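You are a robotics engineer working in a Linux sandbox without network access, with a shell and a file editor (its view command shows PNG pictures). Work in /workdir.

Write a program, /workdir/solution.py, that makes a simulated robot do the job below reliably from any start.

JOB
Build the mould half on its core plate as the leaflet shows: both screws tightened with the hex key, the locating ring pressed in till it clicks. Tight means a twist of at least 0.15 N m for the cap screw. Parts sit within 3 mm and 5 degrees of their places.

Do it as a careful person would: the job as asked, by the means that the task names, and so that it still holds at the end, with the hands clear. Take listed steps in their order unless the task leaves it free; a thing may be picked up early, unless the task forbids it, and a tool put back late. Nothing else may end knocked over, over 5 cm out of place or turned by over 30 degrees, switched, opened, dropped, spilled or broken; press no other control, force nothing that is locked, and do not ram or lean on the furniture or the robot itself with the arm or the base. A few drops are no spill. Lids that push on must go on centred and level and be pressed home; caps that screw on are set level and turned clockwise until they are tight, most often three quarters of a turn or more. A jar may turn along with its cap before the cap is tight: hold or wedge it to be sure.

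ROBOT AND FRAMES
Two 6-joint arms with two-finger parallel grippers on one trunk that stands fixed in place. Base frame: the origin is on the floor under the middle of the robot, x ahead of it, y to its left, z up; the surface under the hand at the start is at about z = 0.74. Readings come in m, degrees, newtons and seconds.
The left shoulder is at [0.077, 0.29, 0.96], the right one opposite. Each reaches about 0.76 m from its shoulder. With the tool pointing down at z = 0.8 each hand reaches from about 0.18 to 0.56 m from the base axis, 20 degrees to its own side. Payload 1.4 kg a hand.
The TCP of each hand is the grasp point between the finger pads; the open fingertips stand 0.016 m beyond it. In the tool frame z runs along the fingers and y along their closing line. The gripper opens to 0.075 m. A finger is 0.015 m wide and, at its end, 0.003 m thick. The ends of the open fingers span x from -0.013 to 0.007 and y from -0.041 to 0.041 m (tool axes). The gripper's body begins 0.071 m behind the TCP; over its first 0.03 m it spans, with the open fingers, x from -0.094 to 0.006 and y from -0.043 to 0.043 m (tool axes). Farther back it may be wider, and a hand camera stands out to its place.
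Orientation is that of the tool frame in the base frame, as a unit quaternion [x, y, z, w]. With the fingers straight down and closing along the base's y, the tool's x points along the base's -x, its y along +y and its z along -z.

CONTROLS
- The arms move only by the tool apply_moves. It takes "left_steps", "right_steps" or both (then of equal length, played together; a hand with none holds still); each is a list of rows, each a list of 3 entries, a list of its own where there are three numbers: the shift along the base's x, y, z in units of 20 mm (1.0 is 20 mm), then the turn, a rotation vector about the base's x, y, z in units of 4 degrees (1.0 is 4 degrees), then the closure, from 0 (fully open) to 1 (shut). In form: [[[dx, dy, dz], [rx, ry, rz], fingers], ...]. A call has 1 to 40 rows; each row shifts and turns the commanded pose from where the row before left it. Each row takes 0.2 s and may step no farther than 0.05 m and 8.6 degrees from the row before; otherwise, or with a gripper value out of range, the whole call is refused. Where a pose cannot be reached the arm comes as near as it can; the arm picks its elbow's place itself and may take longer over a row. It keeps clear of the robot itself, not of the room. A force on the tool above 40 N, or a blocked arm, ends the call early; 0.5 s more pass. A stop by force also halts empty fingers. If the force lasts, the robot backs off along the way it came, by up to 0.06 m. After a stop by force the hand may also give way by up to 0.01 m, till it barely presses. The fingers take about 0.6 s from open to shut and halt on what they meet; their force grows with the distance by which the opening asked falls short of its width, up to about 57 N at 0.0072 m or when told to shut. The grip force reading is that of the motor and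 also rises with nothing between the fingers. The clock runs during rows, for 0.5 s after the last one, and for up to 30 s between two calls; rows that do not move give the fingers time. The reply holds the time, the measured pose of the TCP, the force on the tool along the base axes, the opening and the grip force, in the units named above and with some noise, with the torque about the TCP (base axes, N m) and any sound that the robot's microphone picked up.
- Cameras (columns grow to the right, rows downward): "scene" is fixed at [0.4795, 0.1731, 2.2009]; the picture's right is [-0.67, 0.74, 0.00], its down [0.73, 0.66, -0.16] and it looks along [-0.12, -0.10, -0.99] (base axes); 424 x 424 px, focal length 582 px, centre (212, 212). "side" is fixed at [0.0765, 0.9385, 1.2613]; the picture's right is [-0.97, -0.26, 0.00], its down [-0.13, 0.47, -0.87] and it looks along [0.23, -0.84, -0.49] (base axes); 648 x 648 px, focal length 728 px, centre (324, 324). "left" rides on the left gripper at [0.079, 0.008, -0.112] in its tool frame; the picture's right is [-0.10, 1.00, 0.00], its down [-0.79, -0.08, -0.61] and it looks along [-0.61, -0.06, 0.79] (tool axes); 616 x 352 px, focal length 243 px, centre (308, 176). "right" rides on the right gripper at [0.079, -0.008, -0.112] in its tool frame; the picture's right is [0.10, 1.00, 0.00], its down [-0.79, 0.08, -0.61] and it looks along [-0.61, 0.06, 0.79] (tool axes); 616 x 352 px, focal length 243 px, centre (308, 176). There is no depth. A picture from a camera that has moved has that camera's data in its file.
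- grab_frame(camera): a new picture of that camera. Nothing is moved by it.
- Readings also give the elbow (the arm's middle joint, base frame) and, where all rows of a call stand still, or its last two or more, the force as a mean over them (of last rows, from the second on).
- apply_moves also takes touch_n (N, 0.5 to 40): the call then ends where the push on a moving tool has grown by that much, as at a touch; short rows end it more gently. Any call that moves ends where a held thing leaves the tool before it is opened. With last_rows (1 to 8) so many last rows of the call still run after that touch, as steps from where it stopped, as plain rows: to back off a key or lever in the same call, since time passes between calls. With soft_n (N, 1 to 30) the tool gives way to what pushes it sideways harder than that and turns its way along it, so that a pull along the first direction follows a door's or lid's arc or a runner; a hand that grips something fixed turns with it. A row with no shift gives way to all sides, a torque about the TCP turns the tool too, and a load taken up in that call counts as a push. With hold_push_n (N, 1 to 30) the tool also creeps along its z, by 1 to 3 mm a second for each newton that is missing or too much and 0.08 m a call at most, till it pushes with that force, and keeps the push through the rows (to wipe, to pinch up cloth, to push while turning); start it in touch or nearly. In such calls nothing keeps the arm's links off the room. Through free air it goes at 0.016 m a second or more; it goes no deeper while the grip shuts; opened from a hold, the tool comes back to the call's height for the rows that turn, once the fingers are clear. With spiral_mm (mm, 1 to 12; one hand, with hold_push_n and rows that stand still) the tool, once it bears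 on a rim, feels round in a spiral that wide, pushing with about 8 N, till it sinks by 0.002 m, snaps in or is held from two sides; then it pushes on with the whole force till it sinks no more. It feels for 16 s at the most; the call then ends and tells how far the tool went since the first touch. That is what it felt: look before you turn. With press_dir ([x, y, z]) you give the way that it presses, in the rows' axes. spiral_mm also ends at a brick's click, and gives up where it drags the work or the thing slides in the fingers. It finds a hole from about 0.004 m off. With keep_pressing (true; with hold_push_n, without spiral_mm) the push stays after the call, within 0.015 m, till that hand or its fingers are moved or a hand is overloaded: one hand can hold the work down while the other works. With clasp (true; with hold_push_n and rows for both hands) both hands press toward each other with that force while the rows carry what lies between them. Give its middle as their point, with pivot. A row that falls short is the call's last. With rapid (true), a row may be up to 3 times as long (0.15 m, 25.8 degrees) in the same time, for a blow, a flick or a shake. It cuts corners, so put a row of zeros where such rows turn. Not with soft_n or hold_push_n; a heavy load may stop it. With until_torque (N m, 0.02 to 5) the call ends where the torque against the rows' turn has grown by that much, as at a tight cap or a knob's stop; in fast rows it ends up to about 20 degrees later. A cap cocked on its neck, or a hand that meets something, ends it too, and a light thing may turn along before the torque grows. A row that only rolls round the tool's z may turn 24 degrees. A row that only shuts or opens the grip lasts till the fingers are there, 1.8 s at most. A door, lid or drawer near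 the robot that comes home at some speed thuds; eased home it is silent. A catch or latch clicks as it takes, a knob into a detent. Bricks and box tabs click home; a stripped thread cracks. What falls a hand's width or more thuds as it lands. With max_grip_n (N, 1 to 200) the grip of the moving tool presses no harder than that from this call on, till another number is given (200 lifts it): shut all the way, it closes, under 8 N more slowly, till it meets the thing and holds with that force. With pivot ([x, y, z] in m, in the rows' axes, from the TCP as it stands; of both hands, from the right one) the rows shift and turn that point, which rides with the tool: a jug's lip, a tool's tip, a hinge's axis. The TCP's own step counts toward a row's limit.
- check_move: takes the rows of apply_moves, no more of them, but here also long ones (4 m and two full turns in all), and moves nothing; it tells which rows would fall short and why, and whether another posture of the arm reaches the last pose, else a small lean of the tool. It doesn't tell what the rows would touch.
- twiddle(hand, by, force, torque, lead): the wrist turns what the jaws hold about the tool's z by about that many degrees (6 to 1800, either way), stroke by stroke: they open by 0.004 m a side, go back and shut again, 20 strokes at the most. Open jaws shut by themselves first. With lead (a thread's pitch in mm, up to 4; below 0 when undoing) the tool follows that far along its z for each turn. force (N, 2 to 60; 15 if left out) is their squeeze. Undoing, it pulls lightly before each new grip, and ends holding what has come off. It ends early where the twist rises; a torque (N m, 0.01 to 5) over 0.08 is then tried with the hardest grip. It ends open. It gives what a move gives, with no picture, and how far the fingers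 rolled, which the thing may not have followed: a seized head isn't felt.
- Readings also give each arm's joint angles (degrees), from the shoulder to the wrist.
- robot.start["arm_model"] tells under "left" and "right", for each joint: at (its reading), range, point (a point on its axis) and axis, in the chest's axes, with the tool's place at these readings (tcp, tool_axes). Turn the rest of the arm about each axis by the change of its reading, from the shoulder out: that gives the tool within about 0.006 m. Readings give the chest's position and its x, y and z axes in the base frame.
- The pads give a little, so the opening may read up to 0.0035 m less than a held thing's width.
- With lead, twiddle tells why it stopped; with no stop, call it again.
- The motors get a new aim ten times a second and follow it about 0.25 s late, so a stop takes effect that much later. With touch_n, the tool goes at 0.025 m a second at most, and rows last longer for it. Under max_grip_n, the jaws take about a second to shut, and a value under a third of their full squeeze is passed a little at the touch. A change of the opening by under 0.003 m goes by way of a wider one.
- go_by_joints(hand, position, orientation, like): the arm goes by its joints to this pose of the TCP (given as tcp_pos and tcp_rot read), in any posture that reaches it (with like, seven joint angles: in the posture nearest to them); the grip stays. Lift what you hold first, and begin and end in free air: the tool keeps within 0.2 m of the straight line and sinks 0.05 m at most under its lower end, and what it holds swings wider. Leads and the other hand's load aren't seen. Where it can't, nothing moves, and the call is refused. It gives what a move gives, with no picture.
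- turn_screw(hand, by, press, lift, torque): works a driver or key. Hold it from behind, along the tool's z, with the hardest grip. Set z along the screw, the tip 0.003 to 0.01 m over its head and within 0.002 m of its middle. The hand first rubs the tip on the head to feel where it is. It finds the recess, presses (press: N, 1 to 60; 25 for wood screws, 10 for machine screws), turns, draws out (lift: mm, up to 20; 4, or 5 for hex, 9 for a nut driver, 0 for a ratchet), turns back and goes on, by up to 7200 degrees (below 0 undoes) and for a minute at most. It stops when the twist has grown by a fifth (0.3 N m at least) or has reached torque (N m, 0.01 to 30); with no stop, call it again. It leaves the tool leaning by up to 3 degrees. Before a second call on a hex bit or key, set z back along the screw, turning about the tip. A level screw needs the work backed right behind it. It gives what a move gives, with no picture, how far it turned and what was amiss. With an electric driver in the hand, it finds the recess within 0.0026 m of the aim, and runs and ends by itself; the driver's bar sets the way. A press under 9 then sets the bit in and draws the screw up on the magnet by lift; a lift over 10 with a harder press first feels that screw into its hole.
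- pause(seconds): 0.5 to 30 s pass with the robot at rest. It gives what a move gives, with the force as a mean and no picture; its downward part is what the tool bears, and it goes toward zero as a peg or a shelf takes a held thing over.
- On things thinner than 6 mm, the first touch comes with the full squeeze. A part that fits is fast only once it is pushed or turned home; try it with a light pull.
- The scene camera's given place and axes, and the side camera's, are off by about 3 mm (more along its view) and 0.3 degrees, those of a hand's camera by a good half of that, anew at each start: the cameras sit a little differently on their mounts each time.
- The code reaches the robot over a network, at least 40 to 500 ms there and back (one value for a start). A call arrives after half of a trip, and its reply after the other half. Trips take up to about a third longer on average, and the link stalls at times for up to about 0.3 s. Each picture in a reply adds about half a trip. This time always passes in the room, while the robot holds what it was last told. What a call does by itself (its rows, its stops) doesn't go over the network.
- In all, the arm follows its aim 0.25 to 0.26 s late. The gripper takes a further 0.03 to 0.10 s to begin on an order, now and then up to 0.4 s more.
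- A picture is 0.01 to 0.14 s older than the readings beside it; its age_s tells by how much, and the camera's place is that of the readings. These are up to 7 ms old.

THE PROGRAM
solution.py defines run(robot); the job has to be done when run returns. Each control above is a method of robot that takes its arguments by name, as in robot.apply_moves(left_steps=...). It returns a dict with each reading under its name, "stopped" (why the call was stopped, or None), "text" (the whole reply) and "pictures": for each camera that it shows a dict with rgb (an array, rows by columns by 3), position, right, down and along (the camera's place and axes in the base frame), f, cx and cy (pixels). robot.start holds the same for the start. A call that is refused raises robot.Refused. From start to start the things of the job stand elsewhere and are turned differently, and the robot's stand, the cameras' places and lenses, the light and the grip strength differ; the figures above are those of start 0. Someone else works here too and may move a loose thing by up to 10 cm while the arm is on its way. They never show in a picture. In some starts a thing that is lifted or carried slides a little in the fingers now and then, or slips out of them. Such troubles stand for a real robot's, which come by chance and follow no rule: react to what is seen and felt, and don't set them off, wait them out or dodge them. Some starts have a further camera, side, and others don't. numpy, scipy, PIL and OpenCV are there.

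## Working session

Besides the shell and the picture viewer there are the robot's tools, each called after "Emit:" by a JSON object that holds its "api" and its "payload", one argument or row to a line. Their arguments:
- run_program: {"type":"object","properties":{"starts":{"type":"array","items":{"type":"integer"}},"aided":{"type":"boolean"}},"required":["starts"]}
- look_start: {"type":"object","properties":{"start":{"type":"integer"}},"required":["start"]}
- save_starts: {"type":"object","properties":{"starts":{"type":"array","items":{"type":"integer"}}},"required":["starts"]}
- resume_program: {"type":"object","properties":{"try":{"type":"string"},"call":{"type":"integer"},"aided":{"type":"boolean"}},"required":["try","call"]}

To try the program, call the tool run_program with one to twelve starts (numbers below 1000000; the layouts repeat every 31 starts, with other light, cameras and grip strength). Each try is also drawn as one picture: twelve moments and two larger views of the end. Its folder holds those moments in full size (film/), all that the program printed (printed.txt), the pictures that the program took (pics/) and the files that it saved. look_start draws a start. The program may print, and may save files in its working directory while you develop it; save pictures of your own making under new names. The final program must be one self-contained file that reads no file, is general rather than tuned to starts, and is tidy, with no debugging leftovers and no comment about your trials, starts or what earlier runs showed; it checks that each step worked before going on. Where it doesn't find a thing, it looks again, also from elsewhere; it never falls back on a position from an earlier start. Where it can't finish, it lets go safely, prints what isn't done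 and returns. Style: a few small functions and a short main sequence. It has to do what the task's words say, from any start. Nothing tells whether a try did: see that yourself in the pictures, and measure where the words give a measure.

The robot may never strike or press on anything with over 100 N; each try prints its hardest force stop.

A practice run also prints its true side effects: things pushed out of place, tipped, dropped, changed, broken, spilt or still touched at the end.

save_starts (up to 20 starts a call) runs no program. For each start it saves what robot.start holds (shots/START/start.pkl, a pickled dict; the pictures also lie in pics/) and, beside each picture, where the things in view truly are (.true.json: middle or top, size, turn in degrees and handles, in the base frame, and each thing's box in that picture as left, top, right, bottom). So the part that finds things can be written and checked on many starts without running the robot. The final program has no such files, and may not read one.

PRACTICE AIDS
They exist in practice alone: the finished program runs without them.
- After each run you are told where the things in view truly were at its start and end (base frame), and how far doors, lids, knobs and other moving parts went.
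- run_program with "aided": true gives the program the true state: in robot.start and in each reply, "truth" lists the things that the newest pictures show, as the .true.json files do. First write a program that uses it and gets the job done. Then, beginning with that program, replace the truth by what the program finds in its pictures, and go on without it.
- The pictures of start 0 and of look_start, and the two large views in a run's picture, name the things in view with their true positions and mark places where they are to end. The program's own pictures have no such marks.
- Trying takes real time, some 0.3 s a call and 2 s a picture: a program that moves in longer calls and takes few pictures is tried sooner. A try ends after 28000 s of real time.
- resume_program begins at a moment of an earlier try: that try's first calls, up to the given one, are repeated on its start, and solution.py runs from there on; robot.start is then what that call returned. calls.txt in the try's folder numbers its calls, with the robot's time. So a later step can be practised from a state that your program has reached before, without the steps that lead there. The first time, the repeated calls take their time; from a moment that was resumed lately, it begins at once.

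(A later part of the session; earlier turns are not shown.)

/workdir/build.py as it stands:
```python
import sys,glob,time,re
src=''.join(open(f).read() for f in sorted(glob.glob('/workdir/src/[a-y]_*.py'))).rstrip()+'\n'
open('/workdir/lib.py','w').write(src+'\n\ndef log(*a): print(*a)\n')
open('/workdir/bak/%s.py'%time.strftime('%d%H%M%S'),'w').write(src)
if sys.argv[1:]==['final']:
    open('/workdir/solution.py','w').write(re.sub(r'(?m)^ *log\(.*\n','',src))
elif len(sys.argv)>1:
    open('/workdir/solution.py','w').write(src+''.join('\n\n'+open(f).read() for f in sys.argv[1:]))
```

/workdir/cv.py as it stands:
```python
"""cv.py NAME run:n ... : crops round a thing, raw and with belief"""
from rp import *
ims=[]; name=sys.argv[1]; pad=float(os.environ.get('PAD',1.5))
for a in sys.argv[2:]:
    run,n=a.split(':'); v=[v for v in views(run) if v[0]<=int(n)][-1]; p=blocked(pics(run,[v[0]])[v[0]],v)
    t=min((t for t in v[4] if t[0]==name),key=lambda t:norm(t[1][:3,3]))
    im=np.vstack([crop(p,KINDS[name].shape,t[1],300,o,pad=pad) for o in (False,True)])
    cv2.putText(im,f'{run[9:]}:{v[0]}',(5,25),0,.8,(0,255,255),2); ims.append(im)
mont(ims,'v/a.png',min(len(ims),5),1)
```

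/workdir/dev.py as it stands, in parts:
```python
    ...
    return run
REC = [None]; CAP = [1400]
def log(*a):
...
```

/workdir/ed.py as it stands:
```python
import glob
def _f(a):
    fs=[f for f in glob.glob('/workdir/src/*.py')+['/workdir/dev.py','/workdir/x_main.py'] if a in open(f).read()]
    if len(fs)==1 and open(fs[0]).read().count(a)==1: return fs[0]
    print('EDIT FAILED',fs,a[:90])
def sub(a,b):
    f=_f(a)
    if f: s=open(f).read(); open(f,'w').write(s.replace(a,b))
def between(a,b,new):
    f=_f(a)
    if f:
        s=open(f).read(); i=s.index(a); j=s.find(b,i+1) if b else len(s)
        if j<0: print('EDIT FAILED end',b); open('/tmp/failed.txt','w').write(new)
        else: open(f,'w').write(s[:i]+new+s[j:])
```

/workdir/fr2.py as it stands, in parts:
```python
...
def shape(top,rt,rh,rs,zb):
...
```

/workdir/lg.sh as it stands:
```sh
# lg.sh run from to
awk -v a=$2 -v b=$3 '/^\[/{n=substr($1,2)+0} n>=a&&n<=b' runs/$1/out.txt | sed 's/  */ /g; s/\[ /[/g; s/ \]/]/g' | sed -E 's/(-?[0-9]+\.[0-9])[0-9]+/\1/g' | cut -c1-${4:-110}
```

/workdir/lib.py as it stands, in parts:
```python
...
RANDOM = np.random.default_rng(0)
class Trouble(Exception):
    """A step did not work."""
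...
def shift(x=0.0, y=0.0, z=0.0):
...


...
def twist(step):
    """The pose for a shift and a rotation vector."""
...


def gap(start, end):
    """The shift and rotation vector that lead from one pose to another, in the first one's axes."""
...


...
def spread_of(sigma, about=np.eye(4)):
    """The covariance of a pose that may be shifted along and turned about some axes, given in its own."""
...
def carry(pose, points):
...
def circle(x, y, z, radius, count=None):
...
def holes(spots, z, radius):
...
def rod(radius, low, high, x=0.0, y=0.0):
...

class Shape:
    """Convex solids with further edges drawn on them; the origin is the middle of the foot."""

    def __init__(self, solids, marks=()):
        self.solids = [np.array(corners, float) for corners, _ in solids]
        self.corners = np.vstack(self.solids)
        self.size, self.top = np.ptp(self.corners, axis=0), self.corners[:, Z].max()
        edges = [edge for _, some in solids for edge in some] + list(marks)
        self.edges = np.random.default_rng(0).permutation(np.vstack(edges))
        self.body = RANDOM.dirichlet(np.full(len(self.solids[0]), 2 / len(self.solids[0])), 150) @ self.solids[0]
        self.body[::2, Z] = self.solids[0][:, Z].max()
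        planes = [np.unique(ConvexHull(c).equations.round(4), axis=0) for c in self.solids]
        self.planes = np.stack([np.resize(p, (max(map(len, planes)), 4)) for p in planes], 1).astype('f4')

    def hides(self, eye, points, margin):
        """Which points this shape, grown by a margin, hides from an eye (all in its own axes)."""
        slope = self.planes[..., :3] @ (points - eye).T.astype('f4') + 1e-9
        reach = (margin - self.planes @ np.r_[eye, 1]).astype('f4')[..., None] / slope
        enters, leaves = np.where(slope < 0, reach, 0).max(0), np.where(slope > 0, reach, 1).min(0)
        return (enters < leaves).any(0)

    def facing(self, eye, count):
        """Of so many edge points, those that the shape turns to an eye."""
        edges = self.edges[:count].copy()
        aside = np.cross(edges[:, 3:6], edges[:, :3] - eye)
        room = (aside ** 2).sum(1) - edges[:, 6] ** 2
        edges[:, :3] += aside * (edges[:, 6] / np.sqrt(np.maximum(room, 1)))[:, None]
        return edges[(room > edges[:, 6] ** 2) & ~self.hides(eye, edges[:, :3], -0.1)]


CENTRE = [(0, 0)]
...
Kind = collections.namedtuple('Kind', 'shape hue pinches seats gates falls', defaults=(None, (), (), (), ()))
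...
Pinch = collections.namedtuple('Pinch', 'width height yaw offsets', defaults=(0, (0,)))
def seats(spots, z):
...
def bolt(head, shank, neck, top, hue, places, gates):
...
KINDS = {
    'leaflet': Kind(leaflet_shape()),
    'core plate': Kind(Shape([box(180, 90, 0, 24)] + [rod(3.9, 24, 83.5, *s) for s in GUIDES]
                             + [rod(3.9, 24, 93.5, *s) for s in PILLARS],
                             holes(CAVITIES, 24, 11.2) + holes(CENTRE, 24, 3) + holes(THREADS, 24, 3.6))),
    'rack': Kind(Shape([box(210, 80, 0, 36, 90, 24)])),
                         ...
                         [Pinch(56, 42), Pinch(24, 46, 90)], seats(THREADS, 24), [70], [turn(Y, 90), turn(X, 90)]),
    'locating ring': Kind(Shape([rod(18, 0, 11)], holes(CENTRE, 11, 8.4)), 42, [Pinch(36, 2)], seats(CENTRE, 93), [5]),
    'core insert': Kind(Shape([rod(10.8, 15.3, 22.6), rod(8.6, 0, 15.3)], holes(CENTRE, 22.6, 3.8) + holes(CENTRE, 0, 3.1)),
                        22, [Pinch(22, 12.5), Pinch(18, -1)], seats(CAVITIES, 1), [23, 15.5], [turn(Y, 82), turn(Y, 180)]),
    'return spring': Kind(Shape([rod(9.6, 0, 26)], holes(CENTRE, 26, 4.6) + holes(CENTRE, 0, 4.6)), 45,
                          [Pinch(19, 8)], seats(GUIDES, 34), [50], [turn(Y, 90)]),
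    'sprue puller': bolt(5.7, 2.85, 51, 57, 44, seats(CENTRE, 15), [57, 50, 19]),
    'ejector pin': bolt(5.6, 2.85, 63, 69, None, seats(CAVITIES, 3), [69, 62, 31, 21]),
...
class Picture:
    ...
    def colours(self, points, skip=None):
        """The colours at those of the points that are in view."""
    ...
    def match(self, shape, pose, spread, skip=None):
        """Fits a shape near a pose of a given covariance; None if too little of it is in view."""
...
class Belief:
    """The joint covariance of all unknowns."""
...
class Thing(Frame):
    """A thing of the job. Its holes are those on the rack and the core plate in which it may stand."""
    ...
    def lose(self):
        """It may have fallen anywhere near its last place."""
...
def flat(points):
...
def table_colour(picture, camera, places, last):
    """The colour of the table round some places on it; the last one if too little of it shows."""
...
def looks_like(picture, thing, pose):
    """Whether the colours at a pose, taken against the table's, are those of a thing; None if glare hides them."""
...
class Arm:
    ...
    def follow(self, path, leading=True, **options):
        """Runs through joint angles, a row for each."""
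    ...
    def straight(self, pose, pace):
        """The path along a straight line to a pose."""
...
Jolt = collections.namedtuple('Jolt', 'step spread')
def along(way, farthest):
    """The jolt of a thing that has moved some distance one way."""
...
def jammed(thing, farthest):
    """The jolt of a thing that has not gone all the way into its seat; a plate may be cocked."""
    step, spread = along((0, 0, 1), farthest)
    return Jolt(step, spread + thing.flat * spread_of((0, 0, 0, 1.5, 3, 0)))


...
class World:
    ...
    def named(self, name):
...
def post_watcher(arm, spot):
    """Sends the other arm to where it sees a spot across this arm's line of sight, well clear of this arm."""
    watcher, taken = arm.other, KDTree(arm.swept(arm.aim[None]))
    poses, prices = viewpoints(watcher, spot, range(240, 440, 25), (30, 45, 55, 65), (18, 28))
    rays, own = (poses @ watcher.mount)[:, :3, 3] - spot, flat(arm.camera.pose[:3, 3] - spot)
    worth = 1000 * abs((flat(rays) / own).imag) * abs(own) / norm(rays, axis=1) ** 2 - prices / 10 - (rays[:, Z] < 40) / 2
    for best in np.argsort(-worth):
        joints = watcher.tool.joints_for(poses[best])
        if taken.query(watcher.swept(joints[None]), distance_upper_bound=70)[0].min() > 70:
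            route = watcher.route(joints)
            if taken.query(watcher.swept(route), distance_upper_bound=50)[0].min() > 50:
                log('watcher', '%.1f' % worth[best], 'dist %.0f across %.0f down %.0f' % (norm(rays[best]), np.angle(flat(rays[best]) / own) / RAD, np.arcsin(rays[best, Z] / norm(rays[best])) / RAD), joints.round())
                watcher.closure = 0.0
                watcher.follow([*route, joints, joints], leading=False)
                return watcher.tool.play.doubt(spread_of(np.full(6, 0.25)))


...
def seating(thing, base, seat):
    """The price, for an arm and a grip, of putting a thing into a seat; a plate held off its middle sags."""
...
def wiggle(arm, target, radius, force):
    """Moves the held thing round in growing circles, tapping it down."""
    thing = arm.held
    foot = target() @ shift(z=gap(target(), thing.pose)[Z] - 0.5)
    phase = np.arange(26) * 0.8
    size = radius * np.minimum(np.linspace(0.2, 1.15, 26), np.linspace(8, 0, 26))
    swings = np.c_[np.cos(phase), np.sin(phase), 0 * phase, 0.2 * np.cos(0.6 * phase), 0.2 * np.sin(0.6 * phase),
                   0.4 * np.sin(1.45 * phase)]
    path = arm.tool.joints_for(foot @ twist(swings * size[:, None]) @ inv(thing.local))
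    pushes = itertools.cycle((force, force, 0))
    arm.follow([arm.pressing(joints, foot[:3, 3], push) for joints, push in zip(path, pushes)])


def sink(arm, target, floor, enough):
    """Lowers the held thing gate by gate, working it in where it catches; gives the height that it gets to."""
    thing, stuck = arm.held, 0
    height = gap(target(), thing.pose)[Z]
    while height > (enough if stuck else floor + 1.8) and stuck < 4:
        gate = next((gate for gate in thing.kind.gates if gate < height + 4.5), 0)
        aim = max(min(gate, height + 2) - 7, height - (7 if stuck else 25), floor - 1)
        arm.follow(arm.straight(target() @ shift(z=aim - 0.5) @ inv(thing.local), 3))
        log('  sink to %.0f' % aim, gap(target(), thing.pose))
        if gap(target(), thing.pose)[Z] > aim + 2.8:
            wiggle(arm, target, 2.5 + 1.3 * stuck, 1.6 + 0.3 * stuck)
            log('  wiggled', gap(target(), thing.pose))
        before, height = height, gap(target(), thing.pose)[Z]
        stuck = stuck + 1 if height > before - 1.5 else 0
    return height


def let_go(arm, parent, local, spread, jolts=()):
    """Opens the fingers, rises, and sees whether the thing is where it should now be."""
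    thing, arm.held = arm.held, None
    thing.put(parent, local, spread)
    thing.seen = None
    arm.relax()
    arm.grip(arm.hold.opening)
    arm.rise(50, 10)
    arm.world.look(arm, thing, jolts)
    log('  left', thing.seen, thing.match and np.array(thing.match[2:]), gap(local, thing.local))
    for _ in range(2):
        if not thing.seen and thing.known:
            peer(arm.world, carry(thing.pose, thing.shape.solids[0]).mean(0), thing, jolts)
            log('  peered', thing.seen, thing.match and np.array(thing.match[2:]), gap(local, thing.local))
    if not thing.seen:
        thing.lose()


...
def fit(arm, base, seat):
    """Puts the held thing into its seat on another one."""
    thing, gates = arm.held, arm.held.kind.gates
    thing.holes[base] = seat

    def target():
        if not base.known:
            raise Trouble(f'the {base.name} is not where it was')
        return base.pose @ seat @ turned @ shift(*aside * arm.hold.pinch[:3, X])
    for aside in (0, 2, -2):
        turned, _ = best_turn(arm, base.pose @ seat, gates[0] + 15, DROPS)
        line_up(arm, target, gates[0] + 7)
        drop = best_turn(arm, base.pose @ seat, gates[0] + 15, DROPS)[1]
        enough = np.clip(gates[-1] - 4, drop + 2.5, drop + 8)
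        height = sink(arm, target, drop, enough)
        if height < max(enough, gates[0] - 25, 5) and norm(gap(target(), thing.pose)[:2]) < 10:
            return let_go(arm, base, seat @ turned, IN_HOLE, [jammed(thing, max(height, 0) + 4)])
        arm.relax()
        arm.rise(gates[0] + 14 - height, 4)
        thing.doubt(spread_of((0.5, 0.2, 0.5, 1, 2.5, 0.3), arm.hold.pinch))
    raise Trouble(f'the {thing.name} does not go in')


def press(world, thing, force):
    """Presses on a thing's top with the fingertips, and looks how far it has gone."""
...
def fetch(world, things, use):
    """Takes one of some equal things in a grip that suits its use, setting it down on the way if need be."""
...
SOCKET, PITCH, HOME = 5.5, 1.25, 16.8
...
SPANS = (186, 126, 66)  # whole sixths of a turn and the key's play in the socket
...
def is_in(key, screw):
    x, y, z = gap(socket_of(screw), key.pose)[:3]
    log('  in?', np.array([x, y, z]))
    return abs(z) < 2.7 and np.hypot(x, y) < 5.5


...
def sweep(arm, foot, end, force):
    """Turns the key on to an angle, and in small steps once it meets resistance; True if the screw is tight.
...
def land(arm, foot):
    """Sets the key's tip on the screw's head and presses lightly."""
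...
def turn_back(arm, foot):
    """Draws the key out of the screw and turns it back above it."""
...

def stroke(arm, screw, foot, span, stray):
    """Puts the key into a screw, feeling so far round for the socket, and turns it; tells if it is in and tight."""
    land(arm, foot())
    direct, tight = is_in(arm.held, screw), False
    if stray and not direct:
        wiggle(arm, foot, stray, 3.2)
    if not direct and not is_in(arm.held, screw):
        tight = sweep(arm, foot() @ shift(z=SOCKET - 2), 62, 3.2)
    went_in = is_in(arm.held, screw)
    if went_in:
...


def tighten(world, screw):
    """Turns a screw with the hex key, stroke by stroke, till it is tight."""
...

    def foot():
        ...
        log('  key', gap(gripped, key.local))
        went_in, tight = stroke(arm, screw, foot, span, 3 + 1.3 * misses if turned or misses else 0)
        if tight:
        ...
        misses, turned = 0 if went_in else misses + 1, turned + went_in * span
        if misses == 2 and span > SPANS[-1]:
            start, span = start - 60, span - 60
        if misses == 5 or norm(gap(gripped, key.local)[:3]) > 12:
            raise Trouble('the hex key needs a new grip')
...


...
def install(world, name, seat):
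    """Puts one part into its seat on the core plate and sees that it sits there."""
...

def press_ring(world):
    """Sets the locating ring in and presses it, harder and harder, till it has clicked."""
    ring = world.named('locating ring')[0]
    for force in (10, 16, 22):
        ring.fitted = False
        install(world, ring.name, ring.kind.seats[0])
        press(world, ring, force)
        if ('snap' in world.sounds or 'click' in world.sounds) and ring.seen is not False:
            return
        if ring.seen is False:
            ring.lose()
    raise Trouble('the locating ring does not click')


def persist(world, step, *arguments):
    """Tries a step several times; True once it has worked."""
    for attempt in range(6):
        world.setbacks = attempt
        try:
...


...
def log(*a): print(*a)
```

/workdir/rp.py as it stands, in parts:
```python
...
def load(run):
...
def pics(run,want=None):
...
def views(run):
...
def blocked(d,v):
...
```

```bash
cd /workdir && cat > /tmp/e7.py <<'EOF'
import sys; sys.path.insert(0,'/workdir')
from ed import *
sub('''class Shape:''','''def bevelled(radius, height, by):
    """A disc whose upper edge is broken."""
    corners, edges = rod(radius, 0, height - by)
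    return np.vstack([corners, rod(radius - by, 0, height)[0]]), edges[:3] + [circle(0, 0, height, radius - by)]


class Shape:''')
sub("""Kind(Shape([rod(18, 0, 11)], holes(CENTRE, 11, 8.4)), 42, [Pinch(36, 2)], seats(CENTRE, 93), [5]),""",
"""Kind(Shape([bevelled(17.9, 12.15, 0.8)], holes(CENTRE, 12.15, 8.9)), 42, [Pinch(36, 2)],
                          seats(CENTRE, 93), [5]),""")
sub("return abs(z) < 2.7 and np.hypot(x, y) < 5.5","return -4.2 < z < 2.7 and np.hypot(x, y) < 5")
EOF
python /tmp/e7.py; python build.py; python - <<'EOF'
from rp import *
S=KINDS['locating ring'].shape; T=Thing(Belief(),'locating ring',KINDS['locating ring'])
for run in sorted(os.path.basename(r) for r in glob.glob('runs/015*')):
    V=[(v,j,t) for v in views(run) if v[1] for j,t in enumerate(v[4]) if t[0]=='locating ring' and t[5]=='core plate']; P=pics(run,{v[0][0] for v in V}); out=[]
    for v,j,t in V[:4]:
        p=blocked(P[v[0]],v); m=p.match(S,t[1],spread_of((1,1,1.5,.5,.5,.01)),j); c=[x for x in v[4] if x[0]=='core plate'][0][1]
        if m: out.append('%s %.2f'%((inv(c)@t[1]@twist(m.step))[:3,3].round(1),m.support))
    print(run[9:],*out)
for d,v,j in pickle.load(open('/tmp/fr.pkl','rb')):
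    p=blocked(d,v); p.white=table_colour(p,v[3],[flat((v[3]@t[1])[:3,3]) for t in v[4] if t[5] is None and t[0]!='leaflet' and not t[2]],None)
    if p.white is None: continue
    p.blockers=[b for b in p.blockers if b[0]!=j]; c=p.colours(carry(v[4][j][1],S.body)); c=c[c.max(1)<235]/p.white
    h,s,val=cv2.cvtColor(c.astype('f4')[None],cv2.COLOR_RGB2HSV)[0].T; print('%.0f/%.1f%s'%(np.median(h[s>.4]),(s>.4).mean(),'' if looks_like(p,T,v[4][j][1]) else '!'+str(p.white)),end=' ')
EOF
```

```text
10 [-0.3  0.6 95. ] 0.90 [-0.4  0.8 94.9] 0.84 [-0.4  0.7 95.2] 0.87 [-0.7  1.1 93.7] 0.82
12 [-0.  -0.4 96. ] 0.85 [ 0.1 -0.2 96.4] 0.77 [-0.  -0.4 96.1] 0.89 [ 0.  -0.1 94.9] 0.76
16 [-0.2 -0.1 98.6] 0.89 [ 0.4 -0.4 97. ] 0.83 [ 0.7 -0.6 96.3] 0.78 [-0.1 -0.2 95.5] 0.87
17 [ 0.   0.9 95.7] 0.86 [-0.   0.4 96.1] 0.84 [ 0.1  0.4 96.2] 0.78 [-0.1  0.1 95.1] 0.87
18 [ 0.  -0.1 95.3] 0.37 [-1.8  0.8 95.6] 0.45 [ 0.   1.2 95.2] 0.46 [ 0.   1.3 96.1] 0.39
20 [ 1.1 -0.5 95.9] 0.77 [-1.3  2.  98.2] 0.62 [ 1.2 -0.6 96. ] 0.88 [-1.4  2.  96.9] 0.67
25 [-0.3 -0.  95.6] 0.86 [ 0.1  0.5 94.9] 0.85 [-0.2  0.4 95.4] 0.78 [-0.3  0.4 94.9] 0.88
26 [-2.2 -1.3 98.5] 0.76 [-0.1  0.2 96.4] 0.81 [ 0.2  0.2 96.3] 0.84 [-0.1 -0.1 95.2] 0.81
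28 [ 0.2  0.2 96.5] 0.49 [ 1.1 -0.  96.6] 0.48 [ 2.3 -0.2 97. ] 0.42 [ 0.2  0.4 98.2] 0.53
29 [ 1.4 -0.4 95.4] 0.86 [ 1.1 -0.5 95.5] 0.87 [ 1.1 -0.  95.5] 0.55 [ 1.4 -0.8 94.1] 0.86
4 [ 0.4 -0.7 94.4] 0.49 [-0.7  0.3 95.8] 0.37 [ 0.2 -0.6 93.8] 0.56 [-0.2 -1.  94.2] 0.49
6 [ 0.3 -0.  95.5] 0.93 [ 0.2  0.1 95.3] 0.90 [ 0.4  0.  95.3] 0.89 [ 0.4 -0.  94.2] 0.83
35/1.0 35/1.0 35/1.0 34/1.0 36/0.9 34/1.0 34/1.0 36/0.9 34/1.0 34/1.0 35/1.0 37/0.9 36/1.0 37/0.9 36/1.0 35/0.9 37/1.0 34/0.9 33/0.8 38/1.0 32/0.9![214. 192. 173.] 34/1.0 37/0.9 35/1.0 34/1.0 37/0.9 35/1.0 34/1.0 33/1.0 35/0.6 34/0.8 35/0.6 34/0.8 34/0.8 35/0.9 36/0.9 36/1.0 36/0.9 36/1.0 39/1.0 38/1.0 39/1.0 39/1.0 39/1.0 38/1.0 39/0.9 40/1.0 37/0.9 39/1.0 40/1.0 39/1.0 39/1.0 38/0.8 38/0.9 39/1.0 38/0.8 38/0.9 38/1.0 37/0.9 37/1.0 37/1.0 37/0.9 37/1.0 37/1.0 
```

```bash
cd /workdir && python cv.py 'locating ring' 015_start18:1186 015_start18:1190 015_start28:738 015_start28:742 015_start4:928; cat > hu.py <<'EOF'
from rp import *
H=collections.defaultdict(list)
for run in sys.argv[1:]:
    V=list(views(run)); P=pics(run,{v[0] for v in V}); W={}
    for v in V:
        if any(t[0]=='hex key' and t[2] for t in v[4]): continue
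        p=blocked(P[v[0]],v); p.white=W[v[1]]=table_colour(p,v[3],[flat((v[3]@t[1])[:3,3]) for t in v[4] if t[5] is None and t[0]!='leaflet' and not t[2]],W.get(v[1],p.white))
        for j,t in enumerate(v[4]):
            K=KINDS[t[0]]
            if K.hue and t[3] is not None and t[4] and t[4][0]>.55 and t[4][1]>.5 and not t[2]:
                c=p.colours(carry(t[1],K.shape.body),j); c=c[c.max(1)<235]/p.white
                if len(c)<15: continue
                h,s,val=cv2.cvtColor(c.astype('f4')[None],cv2.COLOR_RGB2HSV)[0].T
                if (s>.4).mean()>.3: H[t[0]].append(np.median((h[s>.4]-K.hue+180)%360)-180+K.hue)
for k,h in H.items(): print(k,KINDS[k].hue,len(h),np.quantile(h,[0,.01,.1,.5,.9,.99,1]).round())
EOF
python hu.py $(ls runs | grep 014_) > /tmp/w1 & python hu.py $(ls runs | grep 015_) > /tmp/w2; wait; sort /tmp/w1 /tmp/w2
```

```text
core insert 22 1041 [14. 15. 18. 21. 23. 27. 37.]
core insert 22 569 [ 3. 12. 20. 21. 23. 28. 36.]
ejector plate 222 209 [221. 221. 222. 222. 223. 225. 225.]
ejector plate 222 486 [221. 221. 222. 222. 226. 230. 231.]
hex key 18 269 [ 9. 10. 15. 17. 19. 19. 21.]
hex key 18 528 [10. 11. 15. 17. 18. 20. 22.]
locating ring 42 442 [32. 33. 34. 37. 40. 45. 46.]
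locating ring 42 471 [33. 34. 36. 38. 41. 46. 48.]
pin retainer 2 227 [-0. -0.  1.  2.  2.  3.  3.]
pin retainer 2 579 [-0.  0.  1.  2.  3.  5.  7.]
return spring 45 209 [35. 36. 43. 44. 46. 47. 47.]
return spring 45 342 [34. 37. 40. 44. 45. 46. 46.]
sprue puller 44 122 [31. 32. 34. 36. 40. 42. 46.]
sprue puller 44 140 [35. 35. 36. 39. 41. 42. 45.]
```

View /workdir/v/a.png

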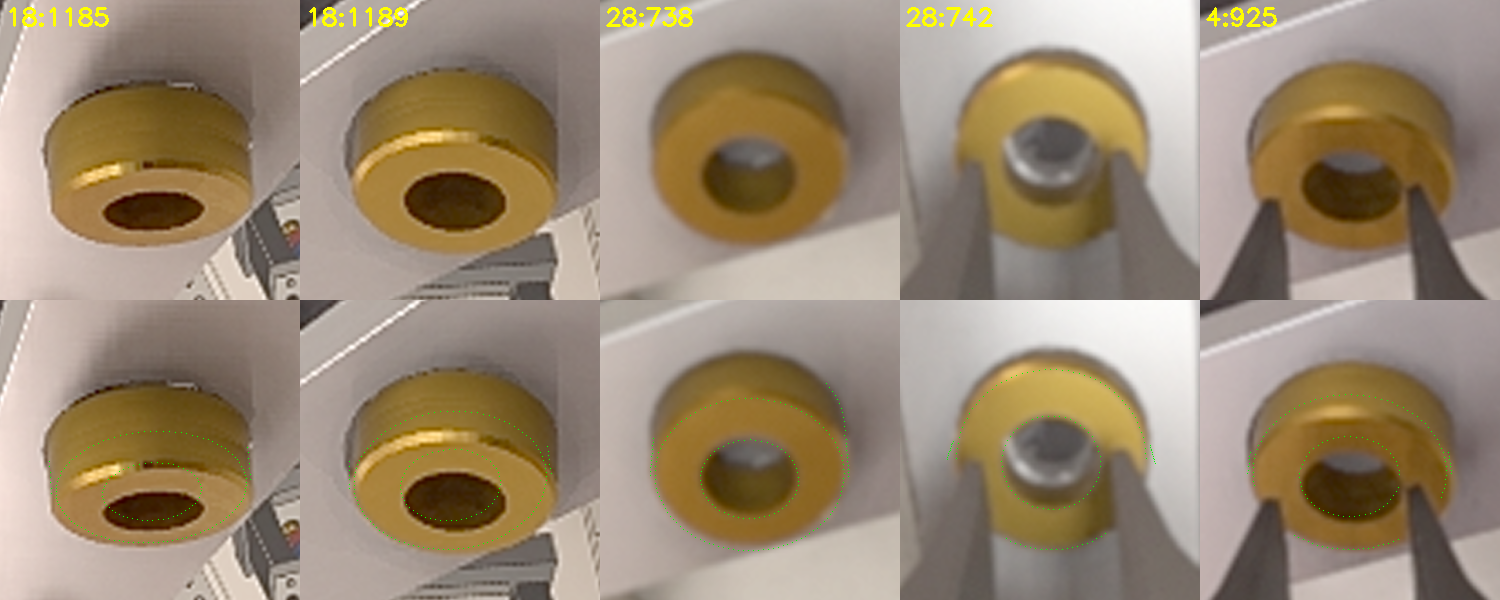

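```bash
cd /workdir && cat > /tmp/e8.py <<'EOF'
import sys; sys.path.insert(0,'/workdir')
from ed import *
sub("8.9)), 42, [Pinch(36, 2)],\n                          seats(CENTRE, 93), [5]),","8.9)), 39, [Pinch(36, 2)],\n                          seats(CENTRE, 94.5), [4]),")
sub("bolt(5.7, 2.85, 51, 57, 44,","bolt(5.7, 2.85, 51, 57, 38,")
sub("holes(CENTRE, 0, 4.6)), 45,","holes(CENTRE, 0, 4.6)), 43,")
sub('''into its seat; a plate may be cocked."""
    step, spread = along((0, 0, 1), farthest)
    return Jolt(step, spread + thing.flat * spread_of((0, 0, 0, 1.5, 3, 0)))''','''into its seat; a low one may be cocked."""
    step, spread = along((0, 0, 1), farthest)
    tilt = 300 / thing.shape.size[X] * (thing.shape.size[X] > 2 * thing.shape.top)
    return Jolt(step, spread + spread_of((0, 0, 0, tilt, tilt, 0)))''')
between('def press_ring(','def persist(','''def press_ring(world):
    """Sets the locating ring in and presses it till it has clicked; if it won't, it is set in anew."""
    ring, core = world.named('locating ring')[0], world.core
    seat = ring.kind.seats[0]
    for force in (12, 17, 22):
        ring.fitted = False
        install(world, ring.name, seat)
        press(world, ring, force)
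        if ring.seen is False:
            ring.lose()
        elif 'snap' in world.sounds or 'click' in world.sounds:
            return
    fit(fetch(world, [ring], seating(ring, core, seat)), core, seat)
    raise Trouble('the locating ring does not click')


''')
sub("went_in, tight = stroke(arm, screw, foot, span, 3 + 1.3 * misses if turned or misses else 0)",
    "aside = shift(*RANDOM.normal(0, 0.3 * misses, 2))\n        went_in, tight = stroke(arm, screw, foot() @ aside, span, turned > 0 and not misses)")
between('def stroke(','def tighten(','''def stroke(arm, screw, foot, span, aligned):
    """Puts the key into a screw and turns it; tells whether it went in and whether the screw is tight.

    A key whose flats are aligned with the socket's is wiggled in; any other is turned on the head till it drops in.
    """
    land(arm, foot)
    direct, tight = is_in(arm.held, screw), False
    if aligned and not direct:
        wiggle(arm, foot, 3, 3.2)
    if not direct and not is_in(arm.held, screw):
        tight = sweep(arm, foot @ shift(z=SOCKET - 2), 62, 3.2)
    went_in = is_in(arm.held, screw)
    if went_in:
        tight = tight or sweep(arm, foot @ shift(z=-1), span, 2)
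        screw.local = shift(z=max(-PITCH * (span - 6) / 360, HOME - screw.local[Z, 3])) @ screw.local
    log('STROKE', 0, 1 - went_in, 'direct' if direct else 'search', 'screw', screw.local[:3, 3], 'end', gap(foot, arm.held.pose)[:3], went_in and tight)
    turn_back(arm, foot)
    return went_in, went_in and tight


''')
sub("foot = target() @ shift(z=gap(target(), thing.pose)[Z] - 0.5)","foot = target @ shift(z=gap(target, thing.pose)[Z] - 0.5)")
between('def sink(','def let_go(','''def sink(arm, target, floor, enough):
    """Lowers the held thing gate by gate, working it in where it catches; gives the height that it gets to."""
    thing, stuck = arm.held, 0
    height = gap(target, thing.pose)[Z]
    while height > (enough if stuck else floor + 1.8) and stuck < 4:
        gate = next((gate for gate in thing.kind.gates if gate < height + 4.5), 0)
        aim = max(min(gate, height + 2) - 7, height - (7 if stuck else 25), floor - 1)
        arm.follow(arm.straight(target @ shift(z=aim - 0.5) @ inv(thing.local), 3))
        log('  sink to %.0f' % aim, gap(target, thing.pose))
        if gap(target, thing.pose)[Z] > aim + 2.8:
            wiggle(arm, target, 2.5 + 1.3 * stuck, 1.6 + 0.3 * stuck)
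            log('  wiggled', gap(target, thing.pose))
        before, height = height, gap(target, thing.pose)[Z]
        stuck = stuck + 1 if height > before - 1.5 else 0
    return height


''')
sub("height = sink(arm, target, drop, enough)","height = sink(arm, target(), drop, enough)")
sub("if misses == 2 and span > SPANS[-1]:","if misses == 3 and span > SPANS[-1]:")
sub("if misses == 5 or norm","if misses == 6 or norm")
sub("CAP = [1400]","CAP = [2200]")
EOF
python /tmp/e8.py; python build.py; python smoke.py 3 16; sh lg.sh 015_start4 560 640 140 | grep -v "in?" | head -40; sh lg.sh 015_start4 770 812 140 | cut -c1-140 | head -30
```

```text
3 [] calls 535 relays 0 ['r58x0w16', 126, 126] [] False
16 [] calls 559 relays 1 ['r30x0w16', 186, 186] [] False
[561] screw ends True [73.7 0.1 16.7] [0.8 0.2 0.2]
[561] === STEP 8 tighten t=1366
[561] stroke 12.2 114 126
[562] watcher 2.6 dist 266 across 134 down 17 [-23. 34. 75. 66. 45. 83.]
[566] across True [0.7 0.8 0.6] True [0.6 0.4 3.9] [2.4 0.1 0.4] core [0.6 0.2 0.1]
[566] hold True [0.6 0.4 3.9] [2.1 0.0 0.2 0.0 -1.0 -0.1]
[569] across True [0.7 0.9 0.7] True [0.7 0.4 1.] [0.0 0.0 -0.0] core [0.6 0.3 0.2]
[570] key [2.1 0.1 0.4 0.0 -0.8 -0.0]
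[572] STROKE 0 1 search screw [-74.0 -0.0 22.6] end [3.9 -1.8 6.9] False
[574] watcher 2.6 dist 266 across 133 down 17 [-23. 35. 79. 62. 45. 83.]
[577] across True [0.7 0.8 1.4] True [0.6 0.4 4.4] [-0.0 0.1 -1.3] core [0.6 0.4 0.6]
[577] hold True [0.6 0.4 4.4] [-0.2 0.0 -1.4 0.0 0.4 -0.1]
[579] jolt hex key [-0.0 -0.1 1.3 -0.0 -0.6 0.0] [0.7 0.7]
[580] across True [0.7 0.9 6.9] True [0.7 0.4 3.7] [-0.2 0.0 -1.4] core [0.7 0.3 0.0]
[583] across True [0.7 0.8 3.0] True [0.6 0.4 0.2] [0.4 0.0 -0.2] core [0.7 0.3 0.1]
[586] across True [0.7 0.8 1.1] True [0.6 0.4 0.5] [0.1 0.0 -0.1] core [0.7 0.3 0.1]
[586] line 3 [0.1 0.2 -0.6 0.0 -0.1 -0.1]
[587] key [1.6 0.1 -1.1 0.0 -0.1 -0.1]
[590] STROKE 0 1 search screw [-74.1 -0.0 22.6] end [0.5 -1.3 5.7] False
[593] watcher 2.8 dist 291 across -106 down 17 [-47. -10. 134. 11. 1. -0.]
[597] jolt core insert [-2.1 3.1 -0.0 0. 0.0 -2.2] [0.2 0.8]
[597] across True [0.8 0.8 6.3] True [0.8 0.4 8.5] [-3.7 0.0 0.1] core [0.7 0.6 1.2]
[597] hold True [0.8 0.4 8.5] [-3.2 -0.0 1.2 -0.1 1.1 0.1]
[600] across True [0.8 0.8 3.7] True [0.7 0.4 0.5] [-0.5 0. 0.4] core [0.7 0.6 1.1]
[601] key [-1.7 -0.1 -0.0 -0.1 0.8 0.0]
[603] STROKE 0 0 direct screw [-74.1 -0.0 22.8] end [1.2 1.7 1.4] False
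[605] watcher 2.8 dist 291 across -106 down 17 [-47. -9. 137. 8. 1. -0.]
[609] jolt locating ring [-5.2 5.8 -2.5 -0.0 -0.0 0.1] [0.2 0.8]
[609] jolt core insert [-6.5 4.3 -2.5 0. 0.0 -0.0] [0.2 0.7]
[609] across True [0.8 0.8 1.0] True [0.8 0.4 0.1] [-0.1 0. 0.2] core [0.7 0.7 1.4]
[612] across True [0.8 0.8 0.6] True [0.8 0.4 0.2] [-0.4 0. 0.3] core [0.6 0.7 2.6]
[613] key [-1.7 -0.2 -0.3 -0.2 0.9 0.0]
[615] STROKE 0 0 direct screw [-74.1 -0.0 22.6] end [1.7 1.5 1.5] False
[617] watcher 2.8 dist 291 across -106 down 17 [-47. -9. 137. 8. 1. 0.]
[620] across True [0.8 0.8 1.3] True [0.8 0.4 1.1] [-1.6 0.0 -0.0] core [0.7 0.7 1.4]
[623] across True [0.8 0.8 1.4] True [0.8 0.4 0.4] [-0.2 0. 0.6] core [0.6 0.7 2.0]
[624] key [-2.1 -0.2 -0.1 -0.2 1.0 0.1]
[626] STROKE 0 0 direct screw [-74.1 -0.0 22.4] end [1.7 1.4 1.8] False
[628] watcher 2.8 dist 291 across -106 down 17 [-47. -9. 137. 8. 1. 0.]
[631] across True [0.8 0.8 1.3] True [0.8 0.4 1.0] [-1.6 0.0 -0.1] core [0.6 0.7 0.8]
[771] across True [0.8 0.7 0.9] True [0.8 0.4 0.3] [0.1 0.0 0.2] core [0.7 0.7 1.3]
[772] key [-12.6 -0.2 -0.8 -0.3 7.6 0.4]
[773] in? [-0.9 0.7 1.1]
[773] in? [-0.9 0.7 1.1]
[774] STROKE 0 0 direct screw [-74.4 -0.2 19.7] end [1.6 1. 1.2] False
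[776] TROUBLE
the hex key needs a new grip
[785] sink to 23 [-1.1 0.4 23.1 -0.2 0.1 -0.1]
[786] sink to -1 [-1.6 0.5 -0.1 0.0 0.2 -0.1]
[790] left True [0.8 0.6 0.9] [-0.0 0.1 0. -0.3 -0.1 -0.3]
[793] plan hex key right tilt 30 x 0 w 16 price 8.4 take 0.8 use 7.6 
[796] jolt core insert [5.9 -1.7 -1.8 0. -0.0 1.1] [0.3 0.9]
[802] width 14.9 [0.2 -0.1 -0.1 0.1 -0.0 -0.0]
[804] jolt core insert [4.3 -2.6 -1.5 0.0 -0.0 -1.9] [0.3 0.8]
[804] stroke 5.8 129 186
[805] watcher 2.8 dist 291 across 120 down 17 [-17. 37. 71. 74. 56. 91.]
[808] jolt locating ring [2.5 -3.2 0.6 -0.0 0. -1.4] [0.2 0.7]
[809] across True [0.9 0.6 2.1] True [0.7 0.4 2.7] [1.3 0.1 -1.] core [0.8 0.1 0.2]
[809] hold True [0.7 0.4 2.7] [0.8 0.0 -0.7 0. -0.5 -0.2]
[812] across True [0.9 0.6 3.4] True [0.7 0.4 0.9] [0.1 0.0 -0.4] core [0.5 0.2 0.0]
```

```bash
cd /workdir && python - <<'EOF'
from ed import *
sub("spread_of(np.full(6, 0.25))","spread_of((0.25, 0.25, 0.25, 0.6, 0.6, 0.6))")
EOF
python build.py dev.py x_main.py; cat ev.sh
```

```text
# events of a run: ev.sh 010 [pattern]
for d in runs/$1*; do echo "## $d $(tail -1 $d/out.txt)"; awk -v P="${2:-HEARD|jolt}" '/=== STEP/{s=$4" "$6" "$7; next} /^\[/{n=$1} (/^\[/ && $0~P) || (!/^\[/ && !/^END/ && !/^ /){l=$0; gsub(/  +/," ",l); if(l!=p) print (s!=ls?"<"s"> ":"") (/^\[/?"":n" ") substr(l,1,75); p=l; ls=s}' $d/out.txt; done
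```

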